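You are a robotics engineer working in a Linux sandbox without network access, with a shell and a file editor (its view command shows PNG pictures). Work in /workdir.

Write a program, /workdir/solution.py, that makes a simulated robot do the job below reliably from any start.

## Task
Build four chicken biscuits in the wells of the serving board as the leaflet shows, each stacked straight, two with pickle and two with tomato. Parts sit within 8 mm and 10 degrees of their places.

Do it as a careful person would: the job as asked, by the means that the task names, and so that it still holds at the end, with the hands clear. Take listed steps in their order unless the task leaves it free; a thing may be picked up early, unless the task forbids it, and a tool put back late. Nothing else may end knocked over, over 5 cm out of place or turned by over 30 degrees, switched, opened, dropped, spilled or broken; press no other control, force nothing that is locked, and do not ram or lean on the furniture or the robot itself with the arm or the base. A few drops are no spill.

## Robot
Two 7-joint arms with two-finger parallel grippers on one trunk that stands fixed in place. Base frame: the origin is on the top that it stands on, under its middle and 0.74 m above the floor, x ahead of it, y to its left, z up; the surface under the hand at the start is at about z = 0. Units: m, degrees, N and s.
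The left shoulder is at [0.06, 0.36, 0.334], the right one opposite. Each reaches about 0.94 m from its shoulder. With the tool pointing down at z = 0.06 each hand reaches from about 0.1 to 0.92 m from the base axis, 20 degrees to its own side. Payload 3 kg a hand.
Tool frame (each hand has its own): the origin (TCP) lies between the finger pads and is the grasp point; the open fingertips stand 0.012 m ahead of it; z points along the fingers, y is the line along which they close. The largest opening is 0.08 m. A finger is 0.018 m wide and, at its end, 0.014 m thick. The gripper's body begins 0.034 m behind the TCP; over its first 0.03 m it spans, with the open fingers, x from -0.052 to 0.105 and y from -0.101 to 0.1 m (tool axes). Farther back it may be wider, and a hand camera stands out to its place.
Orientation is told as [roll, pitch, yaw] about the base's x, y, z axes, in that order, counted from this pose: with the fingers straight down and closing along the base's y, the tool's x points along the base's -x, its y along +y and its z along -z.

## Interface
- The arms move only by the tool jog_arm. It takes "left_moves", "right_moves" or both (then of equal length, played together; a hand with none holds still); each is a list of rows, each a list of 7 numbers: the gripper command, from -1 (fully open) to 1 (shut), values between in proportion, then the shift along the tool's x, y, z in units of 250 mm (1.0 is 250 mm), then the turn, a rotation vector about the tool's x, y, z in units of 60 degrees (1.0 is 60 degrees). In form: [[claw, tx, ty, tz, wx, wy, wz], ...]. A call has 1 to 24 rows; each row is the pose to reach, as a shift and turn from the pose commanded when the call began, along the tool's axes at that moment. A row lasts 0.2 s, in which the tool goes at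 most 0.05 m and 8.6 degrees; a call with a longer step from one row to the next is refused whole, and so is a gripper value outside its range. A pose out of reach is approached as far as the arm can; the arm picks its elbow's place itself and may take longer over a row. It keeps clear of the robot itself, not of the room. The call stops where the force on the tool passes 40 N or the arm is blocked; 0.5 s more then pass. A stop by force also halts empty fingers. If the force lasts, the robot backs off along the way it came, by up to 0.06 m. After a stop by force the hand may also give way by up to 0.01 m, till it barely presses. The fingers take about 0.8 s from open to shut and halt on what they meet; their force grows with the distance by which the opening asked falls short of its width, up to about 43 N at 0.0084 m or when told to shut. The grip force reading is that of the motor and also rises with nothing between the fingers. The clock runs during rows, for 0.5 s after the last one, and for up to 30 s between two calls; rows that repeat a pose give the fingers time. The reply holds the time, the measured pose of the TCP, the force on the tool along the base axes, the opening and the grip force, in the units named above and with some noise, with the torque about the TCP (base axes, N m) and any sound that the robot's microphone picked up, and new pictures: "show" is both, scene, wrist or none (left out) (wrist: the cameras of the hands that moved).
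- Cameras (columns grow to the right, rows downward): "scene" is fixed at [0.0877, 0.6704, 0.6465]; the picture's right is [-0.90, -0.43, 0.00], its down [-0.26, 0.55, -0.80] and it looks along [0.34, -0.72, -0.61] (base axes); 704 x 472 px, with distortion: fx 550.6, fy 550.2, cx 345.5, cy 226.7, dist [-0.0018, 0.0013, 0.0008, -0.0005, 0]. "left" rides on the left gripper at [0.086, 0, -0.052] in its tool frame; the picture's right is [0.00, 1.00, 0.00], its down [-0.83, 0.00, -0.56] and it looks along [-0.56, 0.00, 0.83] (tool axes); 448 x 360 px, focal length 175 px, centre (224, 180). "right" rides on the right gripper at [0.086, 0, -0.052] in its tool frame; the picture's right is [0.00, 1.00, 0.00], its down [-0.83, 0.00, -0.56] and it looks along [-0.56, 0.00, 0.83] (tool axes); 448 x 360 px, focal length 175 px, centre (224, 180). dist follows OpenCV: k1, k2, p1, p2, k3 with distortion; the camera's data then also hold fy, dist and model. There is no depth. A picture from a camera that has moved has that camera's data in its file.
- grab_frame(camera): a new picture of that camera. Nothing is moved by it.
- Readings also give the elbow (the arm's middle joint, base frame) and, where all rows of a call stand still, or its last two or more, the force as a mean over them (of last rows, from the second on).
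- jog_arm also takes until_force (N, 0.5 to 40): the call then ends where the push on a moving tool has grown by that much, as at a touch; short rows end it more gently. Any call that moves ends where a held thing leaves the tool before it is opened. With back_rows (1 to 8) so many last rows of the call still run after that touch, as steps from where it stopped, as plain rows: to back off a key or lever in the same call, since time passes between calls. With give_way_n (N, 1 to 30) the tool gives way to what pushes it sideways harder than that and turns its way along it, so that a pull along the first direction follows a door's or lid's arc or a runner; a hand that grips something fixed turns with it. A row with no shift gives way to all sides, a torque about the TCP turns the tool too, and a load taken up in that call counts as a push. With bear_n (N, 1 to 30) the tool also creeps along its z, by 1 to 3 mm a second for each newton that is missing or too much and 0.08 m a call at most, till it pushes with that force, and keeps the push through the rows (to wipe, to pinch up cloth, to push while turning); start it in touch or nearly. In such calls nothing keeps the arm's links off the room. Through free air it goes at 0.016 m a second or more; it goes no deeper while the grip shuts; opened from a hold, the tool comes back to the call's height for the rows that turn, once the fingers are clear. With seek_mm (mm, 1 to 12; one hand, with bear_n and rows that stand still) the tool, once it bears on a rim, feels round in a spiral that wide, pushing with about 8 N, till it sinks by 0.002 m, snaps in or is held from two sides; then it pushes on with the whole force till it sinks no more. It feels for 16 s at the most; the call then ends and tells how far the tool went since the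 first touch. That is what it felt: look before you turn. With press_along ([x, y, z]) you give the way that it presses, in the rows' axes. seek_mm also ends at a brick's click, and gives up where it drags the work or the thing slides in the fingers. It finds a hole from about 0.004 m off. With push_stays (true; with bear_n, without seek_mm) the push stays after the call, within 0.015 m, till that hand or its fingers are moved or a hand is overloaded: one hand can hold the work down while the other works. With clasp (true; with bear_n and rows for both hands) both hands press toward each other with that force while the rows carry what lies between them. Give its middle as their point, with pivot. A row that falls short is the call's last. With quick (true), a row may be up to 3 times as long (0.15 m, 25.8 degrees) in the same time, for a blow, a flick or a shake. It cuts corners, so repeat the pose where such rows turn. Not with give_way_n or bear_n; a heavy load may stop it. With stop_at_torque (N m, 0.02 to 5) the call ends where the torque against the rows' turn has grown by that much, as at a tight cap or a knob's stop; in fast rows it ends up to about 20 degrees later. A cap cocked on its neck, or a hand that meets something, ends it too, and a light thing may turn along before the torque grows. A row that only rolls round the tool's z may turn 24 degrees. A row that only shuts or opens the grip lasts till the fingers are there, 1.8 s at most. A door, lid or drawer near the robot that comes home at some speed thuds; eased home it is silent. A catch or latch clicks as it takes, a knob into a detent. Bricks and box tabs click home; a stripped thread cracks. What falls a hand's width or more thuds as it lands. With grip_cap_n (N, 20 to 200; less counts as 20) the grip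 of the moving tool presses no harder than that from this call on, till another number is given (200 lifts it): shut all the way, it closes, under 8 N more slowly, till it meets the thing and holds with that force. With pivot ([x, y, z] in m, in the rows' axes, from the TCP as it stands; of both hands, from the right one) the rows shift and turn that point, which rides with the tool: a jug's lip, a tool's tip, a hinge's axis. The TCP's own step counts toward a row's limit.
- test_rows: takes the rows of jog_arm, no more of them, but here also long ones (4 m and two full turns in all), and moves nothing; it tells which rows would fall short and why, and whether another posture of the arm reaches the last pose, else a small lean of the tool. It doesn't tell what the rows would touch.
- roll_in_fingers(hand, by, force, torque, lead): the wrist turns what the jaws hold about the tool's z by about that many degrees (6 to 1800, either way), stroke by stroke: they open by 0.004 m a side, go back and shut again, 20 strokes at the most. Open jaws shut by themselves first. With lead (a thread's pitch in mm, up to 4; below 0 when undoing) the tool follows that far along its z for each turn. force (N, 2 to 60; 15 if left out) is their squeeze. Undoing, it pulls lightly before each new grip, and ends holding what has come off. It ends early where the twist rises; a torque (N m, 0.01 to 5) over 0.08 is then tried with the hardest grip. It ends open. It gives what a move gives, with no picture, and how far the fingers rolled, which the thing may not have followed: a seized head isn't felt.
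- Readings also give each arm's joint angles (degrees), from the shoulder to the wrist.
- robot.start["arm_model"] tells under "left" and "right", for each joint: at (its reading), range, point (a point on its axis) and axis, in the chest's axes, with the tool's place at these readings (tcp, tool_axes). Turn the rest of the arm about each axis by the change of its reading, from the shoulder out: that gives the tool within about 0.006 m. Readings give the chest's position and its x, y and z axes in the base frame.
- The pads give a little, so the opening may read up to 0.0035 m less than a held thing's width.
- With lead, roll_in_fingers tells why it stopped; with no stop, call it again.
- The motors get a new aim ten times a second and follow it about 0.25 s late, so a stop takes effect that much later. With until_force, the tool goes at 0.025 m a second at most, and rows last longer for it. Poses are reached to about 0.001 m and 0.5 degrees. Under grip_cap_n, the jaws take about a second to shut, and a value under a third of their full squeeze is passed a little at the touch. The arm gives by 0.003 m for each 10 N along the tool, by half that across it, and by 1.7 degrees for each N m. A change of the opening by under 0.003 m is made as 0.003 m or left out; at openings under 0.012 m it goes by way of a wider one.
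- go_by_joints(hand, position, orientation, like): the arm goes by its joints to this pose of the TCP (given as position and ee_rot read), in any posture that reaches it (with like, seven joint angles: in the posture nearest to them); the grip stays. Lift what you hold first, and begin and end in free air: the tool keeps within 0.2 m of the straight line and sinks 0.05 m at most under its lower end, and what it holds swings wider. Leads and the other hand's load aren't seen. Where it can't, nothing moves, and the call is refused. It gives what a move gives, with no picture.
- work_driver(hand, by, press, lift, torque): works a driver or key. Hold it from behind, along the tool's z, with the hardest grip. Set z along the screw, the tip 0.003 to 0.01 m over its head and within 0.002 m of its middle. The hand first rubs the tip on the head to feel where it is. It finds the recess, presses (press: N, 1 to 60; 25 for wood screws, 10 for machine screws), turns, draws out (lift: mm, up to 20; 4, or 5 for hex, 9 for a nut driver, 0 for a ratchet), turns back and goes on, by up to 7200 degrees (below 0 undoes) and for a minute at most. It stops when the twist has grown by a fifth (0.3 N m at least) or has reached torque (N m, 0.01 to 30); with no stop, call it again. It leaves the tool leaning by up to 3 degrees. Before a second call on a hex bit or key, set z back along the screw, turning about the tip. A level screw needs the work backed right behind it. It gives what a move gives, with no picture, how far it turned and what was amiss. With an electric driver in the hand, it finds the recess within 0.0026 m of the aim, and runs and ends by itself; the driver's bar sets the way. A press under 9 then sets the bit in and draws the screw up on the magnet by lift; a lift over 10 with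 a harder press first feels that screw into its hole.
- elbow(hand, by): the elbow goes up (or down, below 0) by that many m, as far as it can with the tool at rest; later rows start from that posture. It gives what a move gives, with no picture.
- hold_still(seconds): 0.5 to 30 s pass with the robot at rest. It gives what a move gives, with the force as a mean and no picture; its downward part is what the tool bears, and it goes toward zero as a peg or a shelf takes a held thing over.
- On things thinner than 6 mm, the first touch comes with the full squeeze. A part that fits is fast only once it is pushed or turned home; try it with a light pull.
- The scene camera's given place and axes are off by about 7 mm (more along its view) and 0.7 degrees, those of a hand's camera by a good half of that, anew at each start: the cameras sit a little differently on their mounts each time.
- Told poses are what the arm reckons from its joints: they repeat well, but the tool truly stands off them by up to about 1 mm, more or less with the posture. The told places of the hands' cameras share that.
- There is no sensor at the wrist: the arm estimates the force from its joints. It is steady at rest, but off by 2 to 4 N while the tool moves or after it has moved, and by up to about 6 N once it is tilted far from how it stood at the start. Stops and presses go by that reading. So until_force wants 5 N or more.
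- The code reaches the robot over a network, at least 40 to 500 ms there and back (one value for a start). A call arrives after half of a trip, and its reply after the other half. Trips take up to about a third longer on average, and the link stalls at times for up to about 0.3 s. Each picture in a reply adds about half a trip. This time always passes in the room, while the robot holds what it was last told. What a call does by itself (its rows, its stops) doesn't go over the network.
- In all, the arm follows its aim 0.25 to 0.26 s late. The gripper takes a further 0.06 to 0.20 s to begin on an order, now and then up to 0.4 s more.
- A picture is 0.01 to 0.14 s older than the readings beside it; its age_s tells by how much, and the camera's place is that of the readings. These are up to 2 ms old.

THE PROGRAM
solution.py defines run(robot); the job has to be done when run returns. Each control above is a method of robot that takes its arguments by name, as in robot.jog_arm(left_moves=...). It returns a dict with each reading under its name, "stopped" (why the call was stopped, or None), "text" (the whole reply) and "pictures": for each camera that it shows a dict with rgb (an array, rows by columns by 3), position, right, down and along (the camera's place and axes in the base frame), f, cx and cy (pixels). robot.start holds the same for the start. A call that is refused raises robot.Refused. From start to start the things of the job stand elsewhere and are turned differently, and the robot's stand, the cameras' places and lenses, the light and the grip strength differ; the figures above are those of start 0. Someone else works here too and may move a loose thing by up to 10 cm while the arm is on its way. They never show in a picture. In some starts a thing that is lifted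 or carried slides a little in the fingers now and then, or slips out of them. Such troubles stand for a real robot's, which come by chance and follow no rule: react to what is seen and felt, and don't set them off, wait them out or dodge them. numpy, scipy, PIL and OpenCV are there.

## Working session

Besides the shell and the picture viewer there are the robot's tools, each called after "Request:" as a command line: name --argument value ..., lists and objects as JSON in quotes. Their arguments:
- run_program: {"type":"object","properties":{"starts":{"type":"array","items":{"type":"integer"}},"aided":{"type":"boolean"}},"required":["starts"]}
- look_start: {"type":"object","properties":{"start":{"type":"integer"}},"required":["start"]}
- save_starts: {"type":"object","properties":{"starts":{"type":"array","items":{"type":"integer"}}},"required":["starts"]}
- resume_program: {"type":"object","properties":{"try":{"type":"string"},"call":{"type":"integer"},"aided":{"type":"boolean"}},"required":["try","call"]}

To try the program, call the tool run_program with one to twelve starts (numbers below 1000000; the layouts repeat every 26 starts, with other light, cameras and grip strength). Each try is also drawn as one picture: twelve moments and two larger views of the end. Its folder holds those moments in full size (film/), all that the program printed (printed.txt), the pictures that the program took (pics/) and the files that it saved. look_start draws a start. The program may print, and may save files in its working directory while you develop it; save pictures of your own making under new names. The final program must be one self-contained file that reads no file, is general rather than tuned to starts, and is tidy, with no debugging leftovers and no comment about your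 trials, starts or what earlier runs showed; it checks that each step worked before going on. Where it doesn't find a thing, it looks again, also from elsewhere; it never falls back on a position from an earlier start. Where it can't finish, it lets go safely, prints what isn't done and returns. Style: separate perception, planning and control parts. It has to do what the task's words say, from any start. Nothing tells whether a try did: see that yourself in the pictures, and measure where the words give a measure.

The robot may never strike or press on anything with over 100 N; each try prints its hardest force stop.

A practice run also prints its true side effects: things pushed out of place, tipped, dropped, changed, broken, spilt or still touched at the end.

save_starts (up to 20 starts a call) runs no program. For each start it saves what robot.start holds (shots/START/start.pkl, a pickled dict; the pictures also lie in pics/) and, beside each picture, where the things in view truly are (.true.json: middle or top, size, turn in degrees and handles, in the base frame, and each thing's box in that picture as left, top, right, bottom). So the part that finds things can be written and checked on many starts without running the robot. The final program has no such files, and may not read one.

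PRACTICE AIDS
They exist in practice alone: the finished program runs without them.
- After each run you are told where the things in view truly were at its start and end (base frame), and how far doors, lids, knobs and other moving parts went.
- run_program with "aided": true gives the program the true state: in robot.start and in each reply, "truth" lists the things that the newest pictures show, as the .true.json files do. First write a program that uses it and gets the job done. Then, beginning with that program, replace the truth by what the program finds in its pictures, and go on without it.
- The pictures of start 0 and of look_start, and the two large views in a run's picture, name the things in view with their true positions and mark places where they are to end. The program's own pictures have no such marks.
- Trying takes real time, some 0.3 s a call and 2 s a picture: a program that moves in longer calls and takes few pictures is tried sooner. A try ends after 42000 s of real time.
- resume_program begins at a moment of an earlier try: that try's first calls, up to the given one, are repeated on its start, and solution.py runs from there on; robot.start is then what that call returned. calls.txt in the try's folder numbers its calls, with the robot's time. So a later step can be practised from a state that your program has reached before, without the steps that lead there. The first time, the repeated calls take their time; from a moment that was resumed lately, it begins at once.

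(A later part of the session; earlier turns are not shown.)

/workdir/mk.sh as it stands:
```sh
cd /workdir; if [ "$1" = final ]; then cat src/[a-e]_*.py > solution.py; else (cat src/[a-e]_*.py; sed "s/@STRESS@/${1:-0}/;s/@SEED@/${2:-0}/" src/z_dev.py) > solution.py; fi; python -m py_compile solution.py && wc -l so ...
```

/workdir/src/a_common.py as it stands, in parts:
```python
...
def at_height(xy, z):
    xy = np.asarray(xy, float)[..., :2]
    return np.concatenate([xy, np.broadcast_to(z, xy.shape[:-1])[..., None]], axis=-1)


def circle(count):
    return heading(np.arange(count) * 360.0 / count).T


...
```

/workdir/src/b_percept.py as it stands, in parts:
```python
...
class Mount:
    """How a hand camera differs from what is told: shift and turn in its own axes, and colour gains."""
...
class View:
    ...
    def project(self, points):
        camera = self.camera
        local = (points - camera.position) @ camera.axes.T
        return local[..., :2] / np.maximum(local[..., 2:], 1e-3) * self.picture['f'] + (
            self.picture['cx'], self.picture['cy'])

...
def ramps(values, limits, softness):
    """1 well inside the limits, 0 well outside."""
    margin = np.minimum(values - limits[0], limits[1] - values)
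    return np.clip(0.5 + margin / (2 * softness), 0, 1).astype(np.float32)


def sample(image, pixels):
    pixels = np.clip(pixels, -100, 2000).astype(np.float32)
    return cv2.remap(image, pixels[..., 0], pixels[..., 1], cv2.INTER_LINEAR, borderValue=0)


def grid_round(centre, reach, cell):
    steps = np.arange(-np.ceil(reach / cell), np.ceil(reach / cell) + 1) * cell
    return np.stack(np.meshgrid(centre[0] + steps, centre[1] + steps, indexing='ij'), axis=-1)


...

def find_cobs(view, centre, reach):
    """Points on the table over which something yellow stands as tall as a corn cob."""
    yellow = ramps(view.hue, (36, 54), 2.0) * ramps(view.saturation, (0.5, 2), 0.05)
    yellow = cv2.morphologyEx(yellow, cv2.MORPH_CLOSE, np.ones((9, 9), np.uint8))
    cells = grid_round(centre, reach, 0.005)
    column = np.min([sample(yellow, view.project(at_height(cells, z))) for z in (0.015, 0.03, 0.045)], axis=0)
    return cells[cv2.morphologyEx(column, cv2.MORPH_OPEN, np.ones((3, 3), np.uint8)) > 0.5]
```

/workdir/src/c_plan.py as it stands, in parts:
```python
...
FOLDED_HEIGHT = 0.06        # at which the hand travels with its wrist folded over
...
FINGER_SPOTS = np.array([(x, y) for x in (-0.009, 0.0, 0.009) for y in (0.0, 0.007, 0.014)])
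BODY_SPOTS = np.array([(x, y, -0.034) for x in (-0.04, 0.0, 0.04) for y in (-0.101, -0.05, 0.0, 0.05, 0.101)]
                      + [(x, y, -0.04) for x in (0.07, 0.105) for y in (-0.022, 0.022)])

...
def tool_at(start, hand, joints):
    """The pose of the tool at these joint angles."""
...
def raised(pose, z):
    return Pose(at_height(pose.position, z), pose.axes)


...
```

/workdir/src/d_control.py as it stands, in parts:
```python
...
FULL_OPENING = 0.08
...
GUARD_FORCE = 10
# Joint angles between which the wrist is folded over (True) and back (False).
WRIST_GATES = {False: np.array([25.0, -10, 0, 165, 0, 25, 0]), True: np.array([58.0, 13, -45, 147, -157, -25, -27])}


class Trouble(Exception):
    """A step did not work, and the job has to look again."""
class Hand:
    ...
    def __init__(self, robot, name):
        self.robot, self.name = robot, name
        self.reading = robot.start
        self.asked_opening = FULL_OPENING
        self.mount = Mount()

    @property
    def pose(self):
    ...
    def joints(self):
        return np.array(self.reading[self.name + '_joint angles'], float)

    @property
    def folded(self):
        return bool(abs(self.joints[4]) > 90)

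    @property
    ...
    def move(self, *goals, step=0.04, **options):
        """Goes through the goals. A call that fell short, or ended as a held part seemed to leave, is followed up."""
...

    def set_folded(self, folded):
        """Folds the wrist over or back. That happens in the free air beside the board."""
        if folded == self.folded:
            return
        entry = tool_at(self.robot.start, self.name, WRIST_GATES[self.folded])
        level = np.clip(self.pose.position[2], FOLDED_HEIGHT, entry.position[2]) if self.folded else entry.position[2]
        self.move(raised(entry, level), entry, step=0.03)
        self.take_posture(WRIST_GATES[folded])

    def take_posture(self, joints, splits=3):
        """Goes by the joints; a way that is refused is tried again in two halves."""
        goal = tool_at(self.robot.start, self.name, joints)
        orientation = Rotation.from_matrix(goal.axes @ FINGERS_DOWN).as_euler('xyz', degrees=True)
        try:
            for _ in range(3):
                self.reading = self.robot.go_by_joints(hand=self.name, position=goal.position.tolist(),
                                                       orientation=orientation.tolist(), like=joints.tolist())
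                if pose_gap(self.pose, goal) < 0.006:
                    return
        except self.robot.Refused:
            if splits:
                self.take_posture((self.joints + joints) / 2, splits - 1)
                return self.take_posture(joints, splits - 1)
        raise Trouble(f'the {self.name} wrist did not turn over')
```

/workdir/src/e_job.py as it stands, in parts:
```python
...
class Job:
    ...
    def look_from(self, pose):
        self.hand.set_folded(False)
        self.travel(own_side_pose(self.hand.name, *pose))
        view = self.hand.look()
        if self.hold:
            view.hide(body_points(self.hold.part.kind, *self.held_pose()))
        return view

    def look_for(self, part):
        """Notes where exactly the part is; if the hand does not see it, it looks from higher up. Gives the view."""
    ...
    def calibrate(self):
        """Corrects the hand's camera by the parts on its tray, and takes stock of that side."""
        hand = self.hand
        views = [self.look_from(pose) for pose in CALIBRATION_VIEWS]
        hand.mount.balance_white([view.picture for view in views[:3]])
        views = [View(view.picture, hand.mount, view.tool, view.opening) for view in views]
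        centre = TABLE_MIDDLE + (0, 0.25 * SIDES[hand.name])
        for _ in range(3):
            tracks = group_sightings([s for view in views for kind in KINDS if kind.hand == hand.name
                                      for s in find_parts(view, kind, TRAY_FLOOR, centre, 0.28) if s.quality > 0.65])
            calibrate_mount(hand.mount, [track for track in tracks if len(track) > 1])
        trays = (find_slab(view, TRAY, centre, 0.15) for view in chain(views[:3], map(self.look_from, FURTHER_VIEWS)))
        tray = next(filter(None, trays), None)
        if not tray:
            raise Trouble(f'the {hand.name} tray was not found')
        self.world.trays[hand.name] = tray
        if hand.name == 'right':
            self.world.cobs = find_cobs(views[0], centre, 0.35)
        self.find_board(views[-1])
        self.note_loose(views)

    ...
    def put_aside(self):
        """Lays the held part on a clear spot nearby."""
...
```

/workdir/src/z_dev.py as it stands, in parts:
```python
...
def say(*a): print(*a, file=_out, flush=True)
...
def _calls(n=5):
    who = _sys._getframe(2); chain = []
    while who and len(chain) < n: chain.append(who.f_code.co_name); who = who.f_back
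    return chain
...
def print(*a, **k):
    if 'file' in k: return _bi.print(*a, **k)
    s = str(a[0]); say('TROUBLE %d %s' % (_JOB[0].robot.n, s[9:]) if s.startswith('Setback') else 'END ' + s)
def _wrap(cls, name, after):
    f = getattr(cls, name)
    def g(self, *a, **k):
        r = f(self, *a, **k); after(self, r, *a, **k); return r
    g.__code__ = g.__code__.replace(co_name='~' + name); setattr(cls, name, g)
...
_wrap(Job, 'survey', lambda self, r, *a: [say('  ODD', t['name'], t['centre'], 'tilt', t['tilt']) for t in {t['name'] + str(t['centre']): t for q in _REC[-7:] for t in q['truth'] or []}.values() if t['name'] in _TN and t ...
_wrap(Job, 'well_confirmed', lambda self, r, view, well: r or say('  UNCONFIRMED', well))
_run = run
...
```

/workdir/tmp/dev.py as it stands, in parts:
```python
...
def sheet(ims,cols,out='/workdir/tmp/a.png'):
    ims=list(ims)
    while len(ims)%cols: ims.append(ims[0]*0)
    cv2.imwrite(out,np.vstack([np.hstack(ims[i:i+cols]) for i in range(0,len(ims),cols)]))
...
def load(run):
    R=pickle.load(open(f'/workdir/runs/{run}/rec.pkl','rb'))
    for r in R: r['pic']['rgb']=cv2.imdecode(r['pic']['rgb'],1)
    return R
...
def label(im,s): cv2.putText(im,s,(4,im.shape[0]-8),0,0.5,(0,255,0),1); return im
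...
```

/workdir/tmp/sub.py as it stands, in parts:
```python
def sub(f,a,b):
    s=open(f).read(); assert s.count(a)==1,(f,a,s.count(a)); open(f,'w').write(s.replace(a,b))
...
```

View /workdir/tmp/b.png

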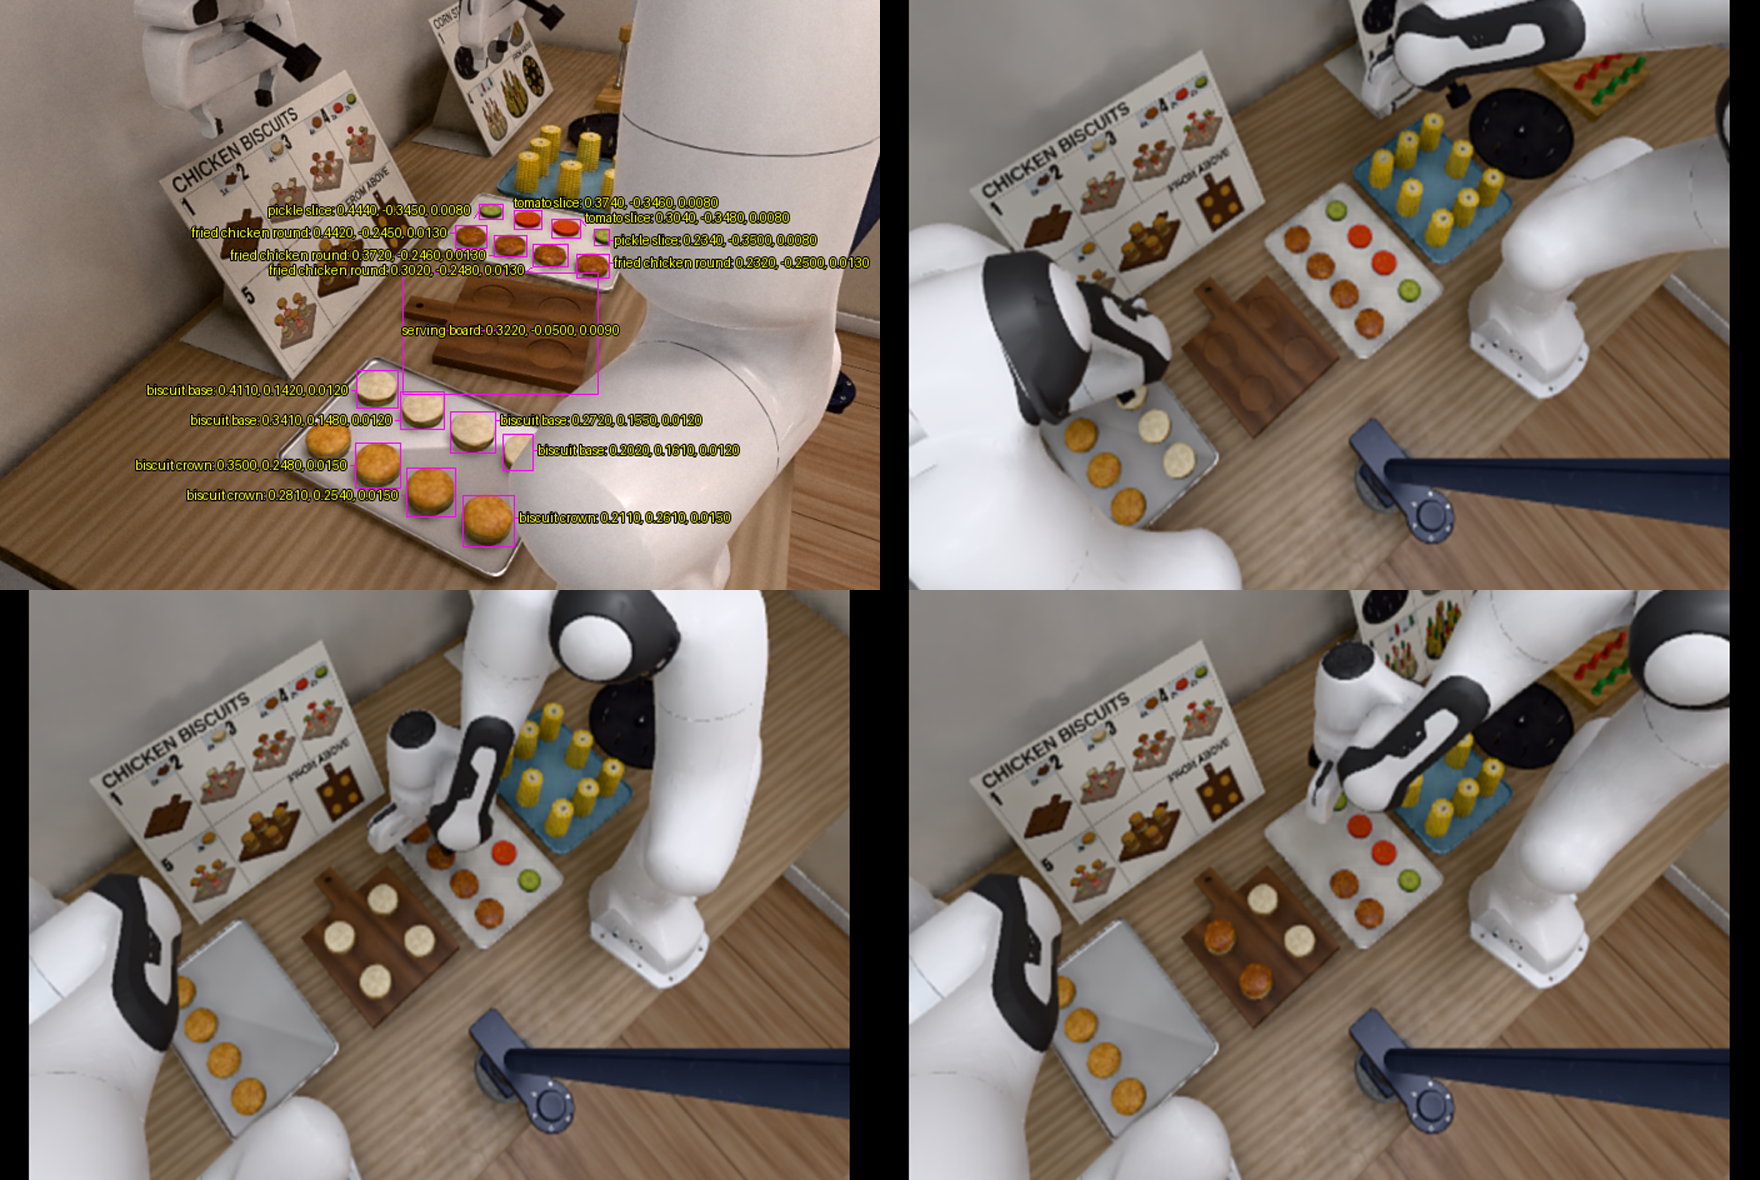

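```bash
cd /workdir; cat tmp/sub.py; cat > tmp/e1.py <<'E'
exec(open('/workdir/tmp/sub.py').read())
s=open(B).read()
i=s.index('def find_cobs')
s=s[:i]+'''def find_cobs(views, centre, reach):
    """Points on the table over which the views show something yellow that stands as tall as a corn cob."""
    cells = grid_round(centre, reach, 0.005)
    votes, count = np.zeros((2, *cells.shape[:2]), np.float32)
    for view in views:
        yellow = ramps(view.hue, (36, 54), 2.0) * ramps(view.saturation, (0.5, 2), 0.05)
        yellow = cv2.morphologyEx(yellow, cv2.MORPH_CLOSE, np.ones((9, 9), np.uint8))
        for height in (0.015, 0.03, 0.045):
            pixels = view.project(at_height(cells, height))
            seen = sample(view.clear, pixels) > 0.99
            votes += seen * sample(yellow, pixels)
            count += seen
    return cells[ndimage.binary_opening(votes > 0.65 * np.maximum(count, 3), np.ones((3, 3)))]


'''
open(B,'w').write(s)
sub(J,'find_cobs(views[0], centre, 0.35)','find_cobs(views, centre, 0.35)')
E
python tmp/e1.py; tail -c 200 src/b_percept.py | cat -A | tail -4; cat > tmp/cob.py <<'E'
exec(open('/workdir/tmp/dev.py').read())
ims=[]
for d in sorted(glob.glob('/workdir/runs/03[03]*')):
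    R=load(d.split('/')[-1]); M=[x for x in R if x['hand']=='right'][-1]['mount']
    vs=[view(r,M) for r in R[:4]]; cobs=find_cobs(vs,np.array([0.29,-0.25]),0.35)
    y0=-0.364 if R[-1]['board'][1]>0 else -0.464
    im=np.zeros((360,300,3),np.uint8); f=lambda p:(int((-p[1]-0.0)*450),int((0.65-p[0])*500))
    for p in cobs: cv2.circle(im,f(p),1,(0,255,255),-1)
    miss=[]
    for x in (0.417,0.335,0.253):
        cv2.circle(im,f((x,y0)),11,(0,0,255),1)
        rim=np.array([x,y0])+circle(24)[:13]*0.0225
        miss.append(np.linalg.norm(rim[:,None]-cobs,axis=2).min(1).max()*1000 if len(cobs) else 99)
    print(d[-11:],len(cobs),np.round(miss),'over %.0f'%(1000*(cobs[:,1].max()-y0-0.0225)))
    ims.append(label(im,d[-11:]))
sheet(ims,6)
E
python tmp/cob.py
```

```text
def sub(f,a,b):
    s=open(f).read(); assert s.count(a)==1,(f,a,s.count(a)); open(f,'w').write(s.replace(a,b))
A,B,C,D,J,Z=['/workdir/src/'+x+'.py' for x in ('a_common','b_percept','c_plan','d_control','e_job','z_dev')]
            count += seen$
    return cells[ndimage.binary_opening(votes > 0.65 * np.maximum(count, 3), np.ones((3, 3)))]$
$
$
030_start11 874 [3. 5. 6.] over 2
030_start13 955 [3. 5. 6.] over 2
030_start14 568 [17.  7.  6.] over 12
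030_start15 898 [3. 5. 6.] over 2
030_start16 1084 [3. 5. 4.] over 2
030_start17 860 [3. 8. 4.] over 2
030_start18 1014 [3. 5. 4.] over 2
030_start19 758 [40. 49. 44.] over -39
030_start20 692 [39. 49. 44.] over -39
030_start21 930 [3. 8. 5.] over 2
030_start22 598 [15.  5.  6.] over 12
030_start23 617 [10.  5.  6.] over 12
033_start35 528 [10.  5.  6.] over 12
033_start36 887 [3. 5. 6.] over 2
033_start38 919 [3. 5. 6.] over 2
033_start42 907 [3. 5. 6.] over 2
033_start43 949 [3. 8. 5.] over 2
033_start50 889 [3. 5. 5.] over 2
033_start51 950 [3. 5. 6.] over 2
033_start52 587 [15.  5.  6.] over 12
033_start53 916 [3. 3. 4.] over 2
033_start54 572 [21.  5.  6.] over 12
033_start55 556 [20.  5.  7.] over 12
033_start56 872 [3. 5. 6.] over 2
```

View /workdir/tmp/a.png

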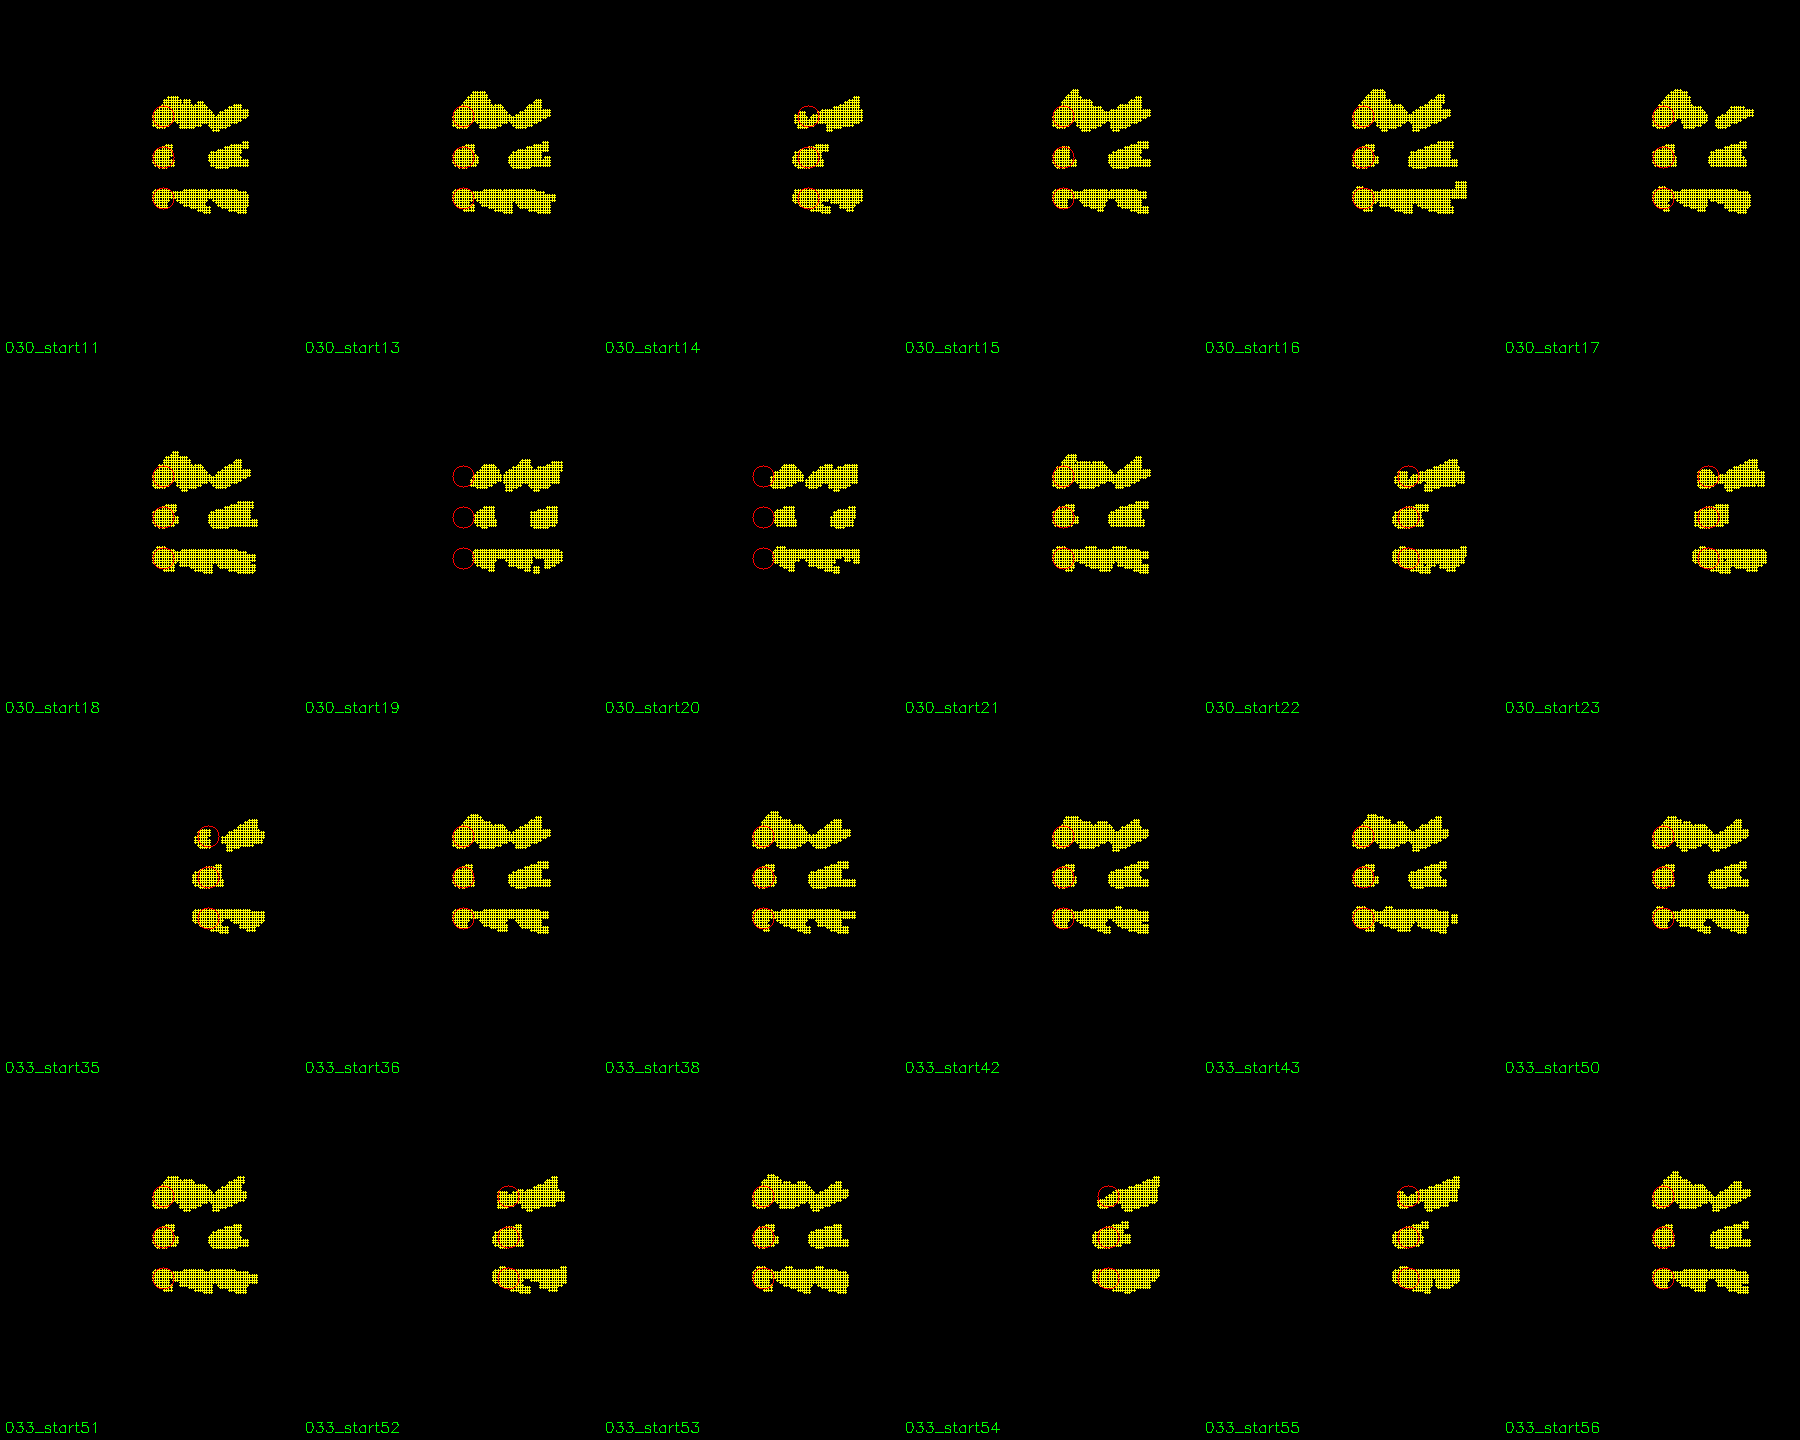

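```bash
cd /workdir; cat > tmp/e2.py <<'E'
exec(open('/workdir/tmp/sub.py').read())
sub(B,'votes > 0.65 * np.maximum(count, 3)','votes > 0.55 * np.maximum(count, 3)')
sub(C,'''BODY_SPOTS = np.array([(x, y, -0.034) for x in (-0.04, 0.0, 0.04) for y in (-0.101, -0.05, 0.0, 0.05, 0.101)]
                      + [(x, y, -0.04) for x in (0.07, 0.105) for y in (-0.022, 0.022)])''',
'''BODY_SPOTS = np.array([(x, y, -0.034) for x in (-0.035, 0.035) for y in np.linspace(-0.101, 0.101, 9)]
                      + [(x, y, -0.034) for x in (-0.012, 0.012) for y in (-0.101, 0.101)]
                      + [(x, y, -0.04) for x in (0.06, 0.083, 0.105) for y in (-0.022, 0.0, 0.022)])''')
sub(D,'''# Joint angles between which the wrist is folded over (True) and back (False).
WRIST_GATES = {False: np.array([25.0, -10, 0, 165, 0, 25, 0]), True: np.array([58.0, 13, -45, 147, -157, -25, -27])}
''','''# The arm's usual joint angles, with the wrist folded over (True) and not; both hold the tool beside the board.
POSTURES = {False: np.array([25.0, -10, 0, 165, 0, 25, 0]), True: np.array([58.0, 13, -45, 147, -157, -25, -27])}
MAX_TWIST = 45
''')
sub(D,'''        self.asked_opening = FULL_OPENING
        self.mount = Mount()
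''','''        self.asked_opening = FULL_OPENING
        self.folded = False
        self.mount = Mount()
''')
sub(D,'''    def folded(self):
        return bool(abs(self.joints[4]) > 90)
''','''    def twisted(self):
        """Left to itself, the arm can wind its first and third joint against each other, up to their ends."""
        return np.abs(self.joints - POSTURES[self.folded])[[0, 2]].max() > MAX_TWIST
''')
s=open(D).read(); i=s.index('    def set_folded'); j=s.index('    def take_posture')
s=s[:i]+'''    def unwind(self):
        """Goes to the free air beside the board and takes the usual posture there."""
        here, goal = self.pose, tool_at(self.robot.start, self.name, POSTURES[self.folded])
        if self.folded:
            between = raised(goal, np.clip(here.position[2], FOLDED_HEIGHT, goal.position[2]))
        else:
            between = raised(here, max(here.position[2], goal.position[2] - 0.02))
        self.move(between, goal, step=0.03)
        if self.twisted:
            self.take_posture(POSTURES[self.folded])

    def set_folded(self, folded):
        """Folds the wrist over or back, and unwinds the arm if need be."""
        if folded != self.folded or self.twisted:
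            self.unwind()
        if folded != self.folded:
            self.take_posture(POSTURES[folded])

'''+s[j:]
open(D,'w').write(s)
sub(D,'''orientation=orientation.tolist(), like=joints.tolist())
''','''orientation=orientation.tolist(), like=joints.tolist())
                self.folded = bool(abs(self.joints[4]) > 90)
''')
sub(D,"raise Trouble(f'the {self.name} wrist did not turn over')","raise Trouble(f'the {self.name} arm did not take its posture')")
E
python tmp/e2.py; grep -n WRIST_GATES src/*; python tmp/cob.py | awk '{printf "%s; ", $0} END {print ""}'; python - <<'E'
import pickle,glob,numpy as np
np.set_printoptions(linewidth=200,suppress=True,precision=0)
Q=[]
for d in sorted(glob.glob('runs/03[03]*')):
    R=pickle.load(open(d+'/rec.pkl','rb'))
    Q+=[r['q'] for r in R if abs(r['q'][4])>=90 and 'start43' not in d]
Q=np.array(Q); print(np.percentile(Q,[0,2,10,50,90,98,100],axis=0))
E
```

```text
030_start11 966 [3. 5. 4.] over 6; 030_start13 1027 [3. 5. 4.] over 6; 030_start14 616 [17.  5.  6.] over 12; 030_start15 986 [3. 5. 5.] over 2; 030_start16 1208 [3. 3. 3.] over 6; 030_start17 954 [3. 5. 4.] over 6; 030_start18 1115 [3. 3. 4.] over 6; 030_start19 842 [40. 39. 44.] over -39; 030_start20 780 [39. 39. 44.] over -39; 030_start21 1019 [3. 3. 4.] over 6; 030_start22 650 [13.  5.  4.] over 12; 030_start23 654 [10.  5.  6.] over 12; 033_start35 584 [10.  5.  6.] over 12; 033_start36 990 [3. 5. 4.] over 2; 033_start38 995 [3. 5. 4.] over 6; 033_start42 1018 [3. 3. 4.] over 6; 033_start43 1046 [3. 3. 4.] over 6; 033_start50 969 [3. 5. 4.] over 6; 033_start51 1045 [3. 5. 6.] over 2; 033_start52 641 [13.  5.  6.] over 16; 033_start53 997 [3. 3. 4.] over 6; 033_start54 588 [21.  5.  5.] over 12; 033_start55 577 [20.  5.  5.] over 12; 033_start56 962 [3. 5.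 4.] over 2; 
[[   8.   12.  -61.  141. -160.  -33.  -98.]
 [  17.   13.  -55.  143. -155.  -27.  -89.]
 [  25.   14.  -48.  146. -152.  -24.  -71.]
 [  47.   18.  -32.  157. -147.  -17.  -45.]
 [  74.   23.  -27.  160. -133.  -12.  -25.]
 [  83.   26.  -24.  162. -128.  -12.  -12.]
 [ 101.   29.  -21.  165. -122.  -10.   10.]]
```

```bash
cd /workdir; cat > tmp/e3.py <<'E'
exec(open('/workdir/tmp/sub.py').read())
sub(B,'votes > 0.55 * np.maximum(count, 3)','votes > 0.65 * np.maximum(count, 3)')
sub(D,'''        if self.twisted:
            self.take_posture(POSTURES[self.folded])
''','''        self.take_posture(POSTURES[self.folded])
''')
sub(J,'''        if self.hold:
            self.put_aside()

    def let_go''','''        if self.hold:
            self.put_aside()
        hand.unwind()

    def let_go''')
sub(Z,'''_wrap(Job, 'well_confirmed',''','''_wrap(Hand, 'unwind', lambda self, r: say('    unwound', self.name, self.robot.n, self.joints.round().tolist(), _calls(5)[1:]))
_wrap(Job, 'well_confirmed',''')
E
python tmp/e3.py; sh mk.sh; cat > tmp/tw.py <<'E'
import pickle,glob,sys,numpy as np
for d in sorted(glob.glob(f'/workdir/runs/{sys.argv[1]}*')):
    R=pickle.load(open(d+'/rec.pkl','rb')); s=''
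    for h in ('left','right'):
        Q=np.array([r['q'] for r in R if r['hand']==h and r['q'][5]>0])
        s+=' | j1 %4d %4d j3 %4d %4d j5 %4d %4d j7 %4d %4d'%(Q[:,0].min(),Q[:,0].max(),Q[:,2].min(),Q[:,2].max(),Q[:,4].min(),Q[:,4].max(),Q[:,6].min(),Q[:,6].max())
    o=open(d+'/out.txt').read()
    print(d[-11:],s,'unwound',o.count('unwound'),'refused',o.count('REFUSED'))
E
```

```text
1495 solution.py
```

Request:
run_program --starts '[43,69,42,53,68,79]' --aided true

```text
start 43: the program ran to its end; ended at 1490 s after 1072 calls; force stops 0; side effects: none; picture: runs/035_start43/film.png
truly, at the start (base frame, m): serving board middle [0.213, 0.062, 0.009], turned -88.0 degrees; biscuit base middle [0.24, 0.286, 0.012], turned -91.0 degrees; fried chicken round middle [0.219, -0.15, 0.013], turned -53.0 degrees; pickle slice middle [0.23, -0.249, 0.008], turned -22.0 degrees; biscuit crown middle [0.241, 0.386, 0.015], turned 2.0 degrees; biscuit base middle [0.31, 0.285, 0.012], turned -24.0 degrees; fried chicken round middle [0.289, -0.142, 0.013], turned 14.0 degrees; tomato slice middle [0.3, -0.242, 0.008], turned 45.0 degrees; biscuit crown middle [0.311, 0.385, 0.015], turned 69.0 degrees; biscuit base middle [0.38, 0.283, 0.012], turned 43.0 degrees; fried chicken round middle [0.358, -0.135, 0.013], turned 81.0 degrees; tomato slice middle [0.369, -0.234, 0.008], turned 112.0 degrees; biscuit crown middle [0.381, 0.383, 0.015], turned 136.0 degrees; biscuit base middle [0.45, 0.282, 0.012], turned 110.0 degrees; fried chicken round middle [0.428, -0.127, 0.013], turned 148.0 degrees; pickle slice middle [0.439, -0.226, 0.008], turned 179.0 degrees
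truly, at the end (base frame, m): serving board middle [0.213, 0.062, 0.009], turned -88.0 degrees; fried chicken round middle [0.131, 0.009, 0.039], turned 130.0 degrees; biscuit crown middle [0.241, 0.386, 0.015], turned 2.0 degrees; fried chicken round middle [0.23, 0.013, 0.038], turned 55.0 degrees; tomato slice middle [0.13, 0.008, 0.051], turned -146.0 degrees; biscuit crown middle [0.311, 0.385, 0.015], turned 69.0 degrees; fried chicken round middle [0.127, 0.108, 0.039], turned 157.0 degrees; tomato slice middle [0.227, 0.112, 0.051], turned 173.0 degrees; biscuit crown middle [0.396, 0.372, 0.015], turned 104.0 degrees; fried chicken round middle [0.226, 0.112, 0.039], turned 168.0 degrees; pickle slice middle [0.126, 0.107, 0.051], turned -126.0 degrees; biscuit crown middle [0.231, 0.012, 0.066], turned -157.0 degrees; corn cob middle [0.417, -0.364, 0.038], turned 110.0 degrees; corn cob middle [0.417, -0.432, 0.038], turned 150.0 degrees; corn cob middle [0.335, -0.364, 0.038], turned 30.0 degrees; corn cob middle [0.417, -0.5, 0.038], turned -170.0 degrees

start 69: the program ran to its end; ended at 1257 s after 1082 calls; force stops 0; side effects: none; picture: runs/035_start69/film.png
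truly, at the start (base frame, m): serving board middle [0.213, 0.062, 0.009], turned -88.0 degrees; biscuit base middle [0.24, 0.286, 0.012], turned -91.0 degrees; fried chicken round middle [0.219, -0.15, 0.013], turned -53.0 degrees; pickle slice middle [0.23, -0.249, 0.008], turned -22.0 degrees; biscuit crown middle [0.242, 0.386, 0.015], turned 2.0 degrees; biscuit base middle [0.31, 0.284, 0.012], turned -24.0 degrees; fried chicken round middle [0.289, -0.142, 0.013], turned 14.0 degrees; tomato slice middle [0.3, -0.242, 0.008], turned 45.0 degrees; biscuit crown middle [0.312, 0.384, 0.015], turned 69.0 degrees; biscuit base middle [0.38, 0.283, 0.012], turned 43.0 degrees; fried chicken round middle [0.358, -0.135, 0.013], turned 81.0 degrees; tomato slice middle [0.369, -0.234, 0.008], turned 112.0 degrees; biscuit crown middle [0.382, 0.383, 0.015], turned 136.0 degrees; biscuit base middle [0.45, 0.282, 0.012], turned 110.0 degrees; fried chicken round middle [0.428, -0.127, 0.013], turned 148.0 degrees; pickle slice middle [0.439, -0.226, 0.008], turned 179.0 degrees
truly, at the end (base frame, m): serving board middle [0.213, 0.062, 0.009], turned -88.0 degrees; biscuit base middle [0.125, 0.109, 0.022], turned 32.0 degrees; fried chicken round middle [0.13, 0.008, 0.039], turned 129.0 degrees; biscuit crown middle [0.242, 0.386, 0.015], turned 2.0 degrees; biscuit base middle [0.227, 0.113, 0.022], turned -167.0 degrees; fried chicken round middle [0.232, 0.013, 0.038], turned 55.0 degrees; tomato slice middle [0.13, 0.01, 0.051], turned -146.0 degrees; biscuit crown middle [0.312, 0.384, 0.015], turned 69.0 degrees; biscuit base middle [0.13, 0.008, 0.022], turned 38.0 degrees; fried chicken round middle [0.128, 0.11, 0.039], turned 168.0 degrees;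 tomato slice middle [0.226, 0.113, 0.051], turned 162.0 degrees; biscuit crown middle [0.394, 0.381, 0.015], turned -168.0 degrees; biscuit base middle [0.23, 0.013, 0.022], turned 108.0 degrees; fried chicken round middle [0.227, 0.112, 0.039], turned 168.0 degrees; pickle slice middle [0.126, 0.109, 0.051], turned -126.0 degrees; biscuit crown middle [0.23, 0.013, 0.066], turned -157.0 degrees

start 42: the program ran to its end; ended at 727 s after 454 calls; force stops 0; side effects: none; picture: runs/035_start42/film.png
truly, at the start (base frame, m): serving board middle [0.268, 0.045, 0.009], turned -90.0 degrees; biscuit base middle [0.194, 0.285, 0.012], turned -103.0 degrees; fried chicken round middle [0.226, -0.127, 0.013], turned -62.0 degrees; pickle slice middle [0.221, -0.227, 0.008], turned -31.0 degrees; biscuit crown middle [0.216, 0.383, 0.015], turned -10.0 degrees; biscuit base middle [0.262, 0.269, 0.012], turned -36.0 degrees; fried chicken round middle [0.296, -0.13, 0.013], turned 5.0 degrees; tomato slice middle [0.291, -0.23, 0.008], turned 36.0 degrees; biscuit crown middle [0.284, 0.367, 0.015], turned 57.0 degrees; biscuit base middle [0.33, 0.254, 0.012], turned 31.0 degrees; fried chicken round middle [0.366, -0.133, 0.013], turned 72.0 degrees; tomato slice middle [0.361, -0.233, 0.008], turned 103.0 degrees; biscuit crown middle [0.353, 0.351, 0.015], turned 124.0 degrees; biscuit base middle [0.398, 0.238, 0.012], turned 98.0 degrees; fried chicken round middle [0.436, -0.136, 0.013], turned 139.0 degrees; pickle slice middle [0.431, -0.236, 0.008], turned 170.0 degrees
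truly, at the end (base frame, m): serving board middle [0.268, 0.045, 0.009], turned -90.0 degrees; biscuit base middle [0.183, 0.094, 0.022], turned 36.0 degrees; fried chicken round middle [0.184, -0.006, 0.038], turned 129.0 degrees; biscuit crown middle [0.183, 0.096, 0.066], turned 52.0 degrees; biscuit base middle [0.284, 0.094, 0.022], turned 138.0 degrees; fried chicken round middle [0.284, -0.007, 0.038], turned -35.0 degrees; biscuit crown middle [0.282, 0.095, 0.066], turned -154.0 degrees; biscuit base middle [0.184, -0.006, 0.022], turned -143.0 degrees; fried chicken round middle [0.184, 0.094, 0.038], turned 78.0 degrees; biscuit crown middle [0.183, -0.005, 0.066], turned -129.0 degrees; biscuit base middle [0.285, -0.006, 0.022], turned 78.0 degrees; fried chicken round middle [0.282, 0.094, 0.038], turned 140.0 degrees; biscuit crown middle [0.282, -0.005, 0.066], turned 171.0 degrees; corn cob middle [0.417, -0.364, 0.038], turned 110.0 degrees; corn cob middle [0.417, -0.432, 0.038], turned 150.0 degrees; corn cob middle [0.335, -0.364, 0.038], turned 30.0 degrees

start 53: the program ran to its end; ended at 611 s after 395 calls; force stops 0; side effects: none; picture: runs/035_start53/film.png
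truly, at the start (base frame, m): serving board middle [0.325, 0.038, 0.009], turned -87.0 degrees; biscuit base middle [0.233, 0.246, 0.012], turned -88.0 degrees; fried chicken round middle [0.206, -0.148, 0.013], turned -59.0 degrees; pickle slice middle [0.207, -0.248, 0.008], turned -28.0 degrees; biscuit crown middle [0.229, 0.346, 0.015], turned 5.0 degrees; biscuit base middle [0.303, 0.249, 0.012], turned -21.0 degrees; fried chicken round middle [0.276, -0.148, 0.013], turned 8.0 degrees; tomato slice middle [0.277, -0.248, 0.008], turned 39.0 degrees; biscuit crown middle [0.299, 0.349, 0.015], turned 72.0 degrees; biscuit base middle [0.373, 0.252, 0.012], turned 46.0 degrees; fried chicken round middle [0.346, -0.148, 0.013], turned 75.0 degrees; tomato slice middle [0.347, -0.248, 0.008], turned 106.0 degrees; biscuit crown middle [0.369, 0.352, 0.015], turned 139.0 degrees; biscuit base middle [0.443, 0.255, 0.012], turned 113.0 degrees; fried chicken round middle [0.416, -0.147, 0.013], turned 142.0 degrees; pickle slice middle [0.417, -0.247, 0.008], turned 173.0 degrees
truly, at the end (base frame, m): serving board middle [0.325, 0.038, 0.009], turned -87.0 degrees; biscuit base middle [0.239, 0.084, 0.022], turned 115.0 degrees; fried chicken round middle [0.244, -0.017, 0.038], turned 86.0 degrees; biscuit crown middle [0.237, 0.083, 0.066], turned -149.0 degrees; biscuit base middle [0.338, 0.089, 0.022], turned -167.0 degrees; fried chicken round middle [0.341, -0.011, 0.038], turned 144.0 degrees; biscuit crown middle [0.338, 0.089, 0.066], turned -75.0 degrees; biscuit base middle [0.245, -0.016, 0.022], turned 86.0 degrees; fried chicken round middle [0.237, 0.083, 0.038], turned 115.0 degrees; biscuit crown middle [0.244, -0.016, 0.066], turned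 169.0 degrees; biscuit base middle [0.344, -0.011, 0.022], turned 113.0 degrees; fried chicken round middle [0.336, 0.09, 0.038], turned 172.0 degrees; biscuit crown middle [0.344, -0.011, 0.066], turned -153.0 degrees; corn cob middle [0.417, -0.364, 0.038], turned 110.0 degrees; corn cob middle [0.417, -0.432, 0.038], turned 150.0 degrees; corn cob middle [0.335, -0.364, 0.038], turned 30.0 degrees

start 68: the program ran to its end; ended at 671 s after 433 calls; force stops 0; side effects: none; picture: runs/035_start68/film.png
truly, at the start (base frame, m): serving board middle [0.268, 0.045, 0.009], turned -90.0 degrees; biscuit base middle [0.194, 0.285, 0.012], turned -103.0 degrees; fried chicken round middle [0.226, -0.127, 0.013], turned -62.0 degrees; pickle slice middle [0.221, -0.227, 0.008], turned -31.0 degrees; biscuit crown middle [0.216, 0.383, 0.015], turned -10.0 degrees; biscuit base middle [0.262, 0.269, 0.012], turned -36.0 degrees; fried chicken round middle [0.296, -0.13, 0.013], turned 5.0 degrees; tomato slice middle [0.291, -0.23, 0.008], turned 36.0 degrees; biscuit crown middle [0.284, 0.367, 0.015], turned 57.0 degrees; biscuit base middle [0.33, 0.254, 0.012], turned 31.0 degrees; fried chicken round middle [0.366, -0.133, 0.013], turned 72.0 degrees; tomato slice middle [0.361, -0.233, 0.008], turned 103.0 degrees; biscuit crown middle [0.353, 0.351, 0.015], turned 124.0 degrees; biscuit base middle [0.398, 0.238, 0.012], turned 98.0 degrees; fried chicken round middle [0.436, -0.136, 0.013], turned 139.0 degrees; pickle slice middle [0.431, -0.236, 0.008], turned 170.0 degrees
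truly, at the end (base frame, m): serving board middle [0.268, 0.045, 0.009], turned -90.0 degrees; biscuit base middle [0.183, 0.093, 0.022], turned 25.0 degrees; fried chicken round middle [0.183, -0.004, 0.038], turned 129.0 degrees; biscuit crown middle [0.182, 0.094, 0.066], turned 52.0 degrees; biscuit base middle [0.284, 0.095, 0.022], turned -165.0 degrees; fried chicken round middle [0.282, -0.005, 0.038], turned -34.0 degrees; tomato slice middle [0.183, -0.005, 0.051], turned -148.0 degrees; biscuit crown middle [0.283, 0.094, 0.066], turned -145.0 degrees; biscuit base middle [0.183, -0.005, 0.022], turned -143.0 degrees; fried chicken round middle [0.183, 0.096, 0.038], turned 78.0 degrees; biscuit crown middle [0.183, -0.006, 0.066], turned -120.0 degrees; biscuit base middle [0.284, -0.005, 0.022], turned 78.0 degrees; fried chicken round middle [0.282, 0.096, 0.038], turned 140.0 degrees; biscuit crown middle [0.282, -0.006, 0.066], turned 171.0 degrees; corn cob middle [0.417, -0.364, 0.038], turned 110.0 degrees; corn cob middle [0.417, -0.432, 0.038], turned 150.0 degrees

start 79: the program ran to its end; ended at 610 s after 398 calls; force stops 0; side effects: none; picture: runs/035_start79/film.png
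truly, at the start (base frame, m): serving board middle [0.325, 0.038, 0.009], turned -87.0 degrees; biscuit base middle [0.233, 0.246, 0.012], turned -88.0 degrees; fried chicken round middle [0.206, -0.148, 0.013], turned -59.0 degrees; biscuit crown middle [0.229, 0.346, 0.015], turned 5.0 degrees; biscuit base middle [0.303, 0.249, 0.012], turned -21.0 degrees; fried chicken round middle [0.276, -0.148, 0.013], turned 8.0 degrees; tomato slice middle [0.277, -0.248, 0.008], turned 39.0 degrees; biscuit crown middle [0.299, 0.349, 0.015], turned 72.0 degrees; biscuit base middle [0.373, 0.252, 0.012], turned 46.0 degrees; fried chicken round middle [0.346, -0.148, 0.013], turned 75.0 degrees; tomato slice middle [0.347, -0.248, 0.008], turned 106.0 degrees; biscuit crown middle [0.369, 0.352, 0.015], turned 139.0 degrees; biscuit base middle [0.443, 0.255, 0.012], turned 113.0 degrees; fried chicken round middle [0.416, -0.147, 0.013], turned 142.0 degrees; pickle slice middle [0.417, -0.247, 0.008], turned 173.0 degrees; biscuit crown middle [0.439, 0.355, 0.015], turned -154.0 degrees
truly, at the end (base frame, m): serving board middle [0.325, 0.038, 0.009], turned -87.0 degrees; biscuit base middle [0.239, 0.084, 0.022], turned 125.0 degrees; fried chicken round middle [0.244, -0.015, 0.038], turned 85.0 degrees; biscuit crown middle [0.239, 0.083, 0.066], turned -149.0 degrees; biscuit base middle [0.339, 0.089, 0.022], turned -166.0 degrees; fried chicken round middle [0.344, -0.011, 0.038], turned 144.0 degrees; tomato slice middle [0.243, -0.016, 0.051], turned 152.0 degrees; biscuit crown middle [0.339, 0.088, 0.066], turned -75.0 degrees; biscuit base middle [0.245, -0.016, 0.022], turned 87.0 degrees; fried chicken round middle [0.24, 0.085, 0.038], turned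 115.0 degrees; tomato slice middle [0.337, 0.089, 0.051], turned 156.0 degrees; biscuit crown middle [0.243, -0.017, 0.066], turned 169.0 degrees; biscuit base middle [0.345, -0.01, 0.022], turned 114.0 degrees; fried chicken round middle [0.338, 0.09, 0.038], turned 172.0 degrees; pickle slice middle [0.237, 0.084, 0.051], turned 133.0 degrees; biscuit crown middle [0.342, -0.011, 0.066], turned -154.0 degrees
```

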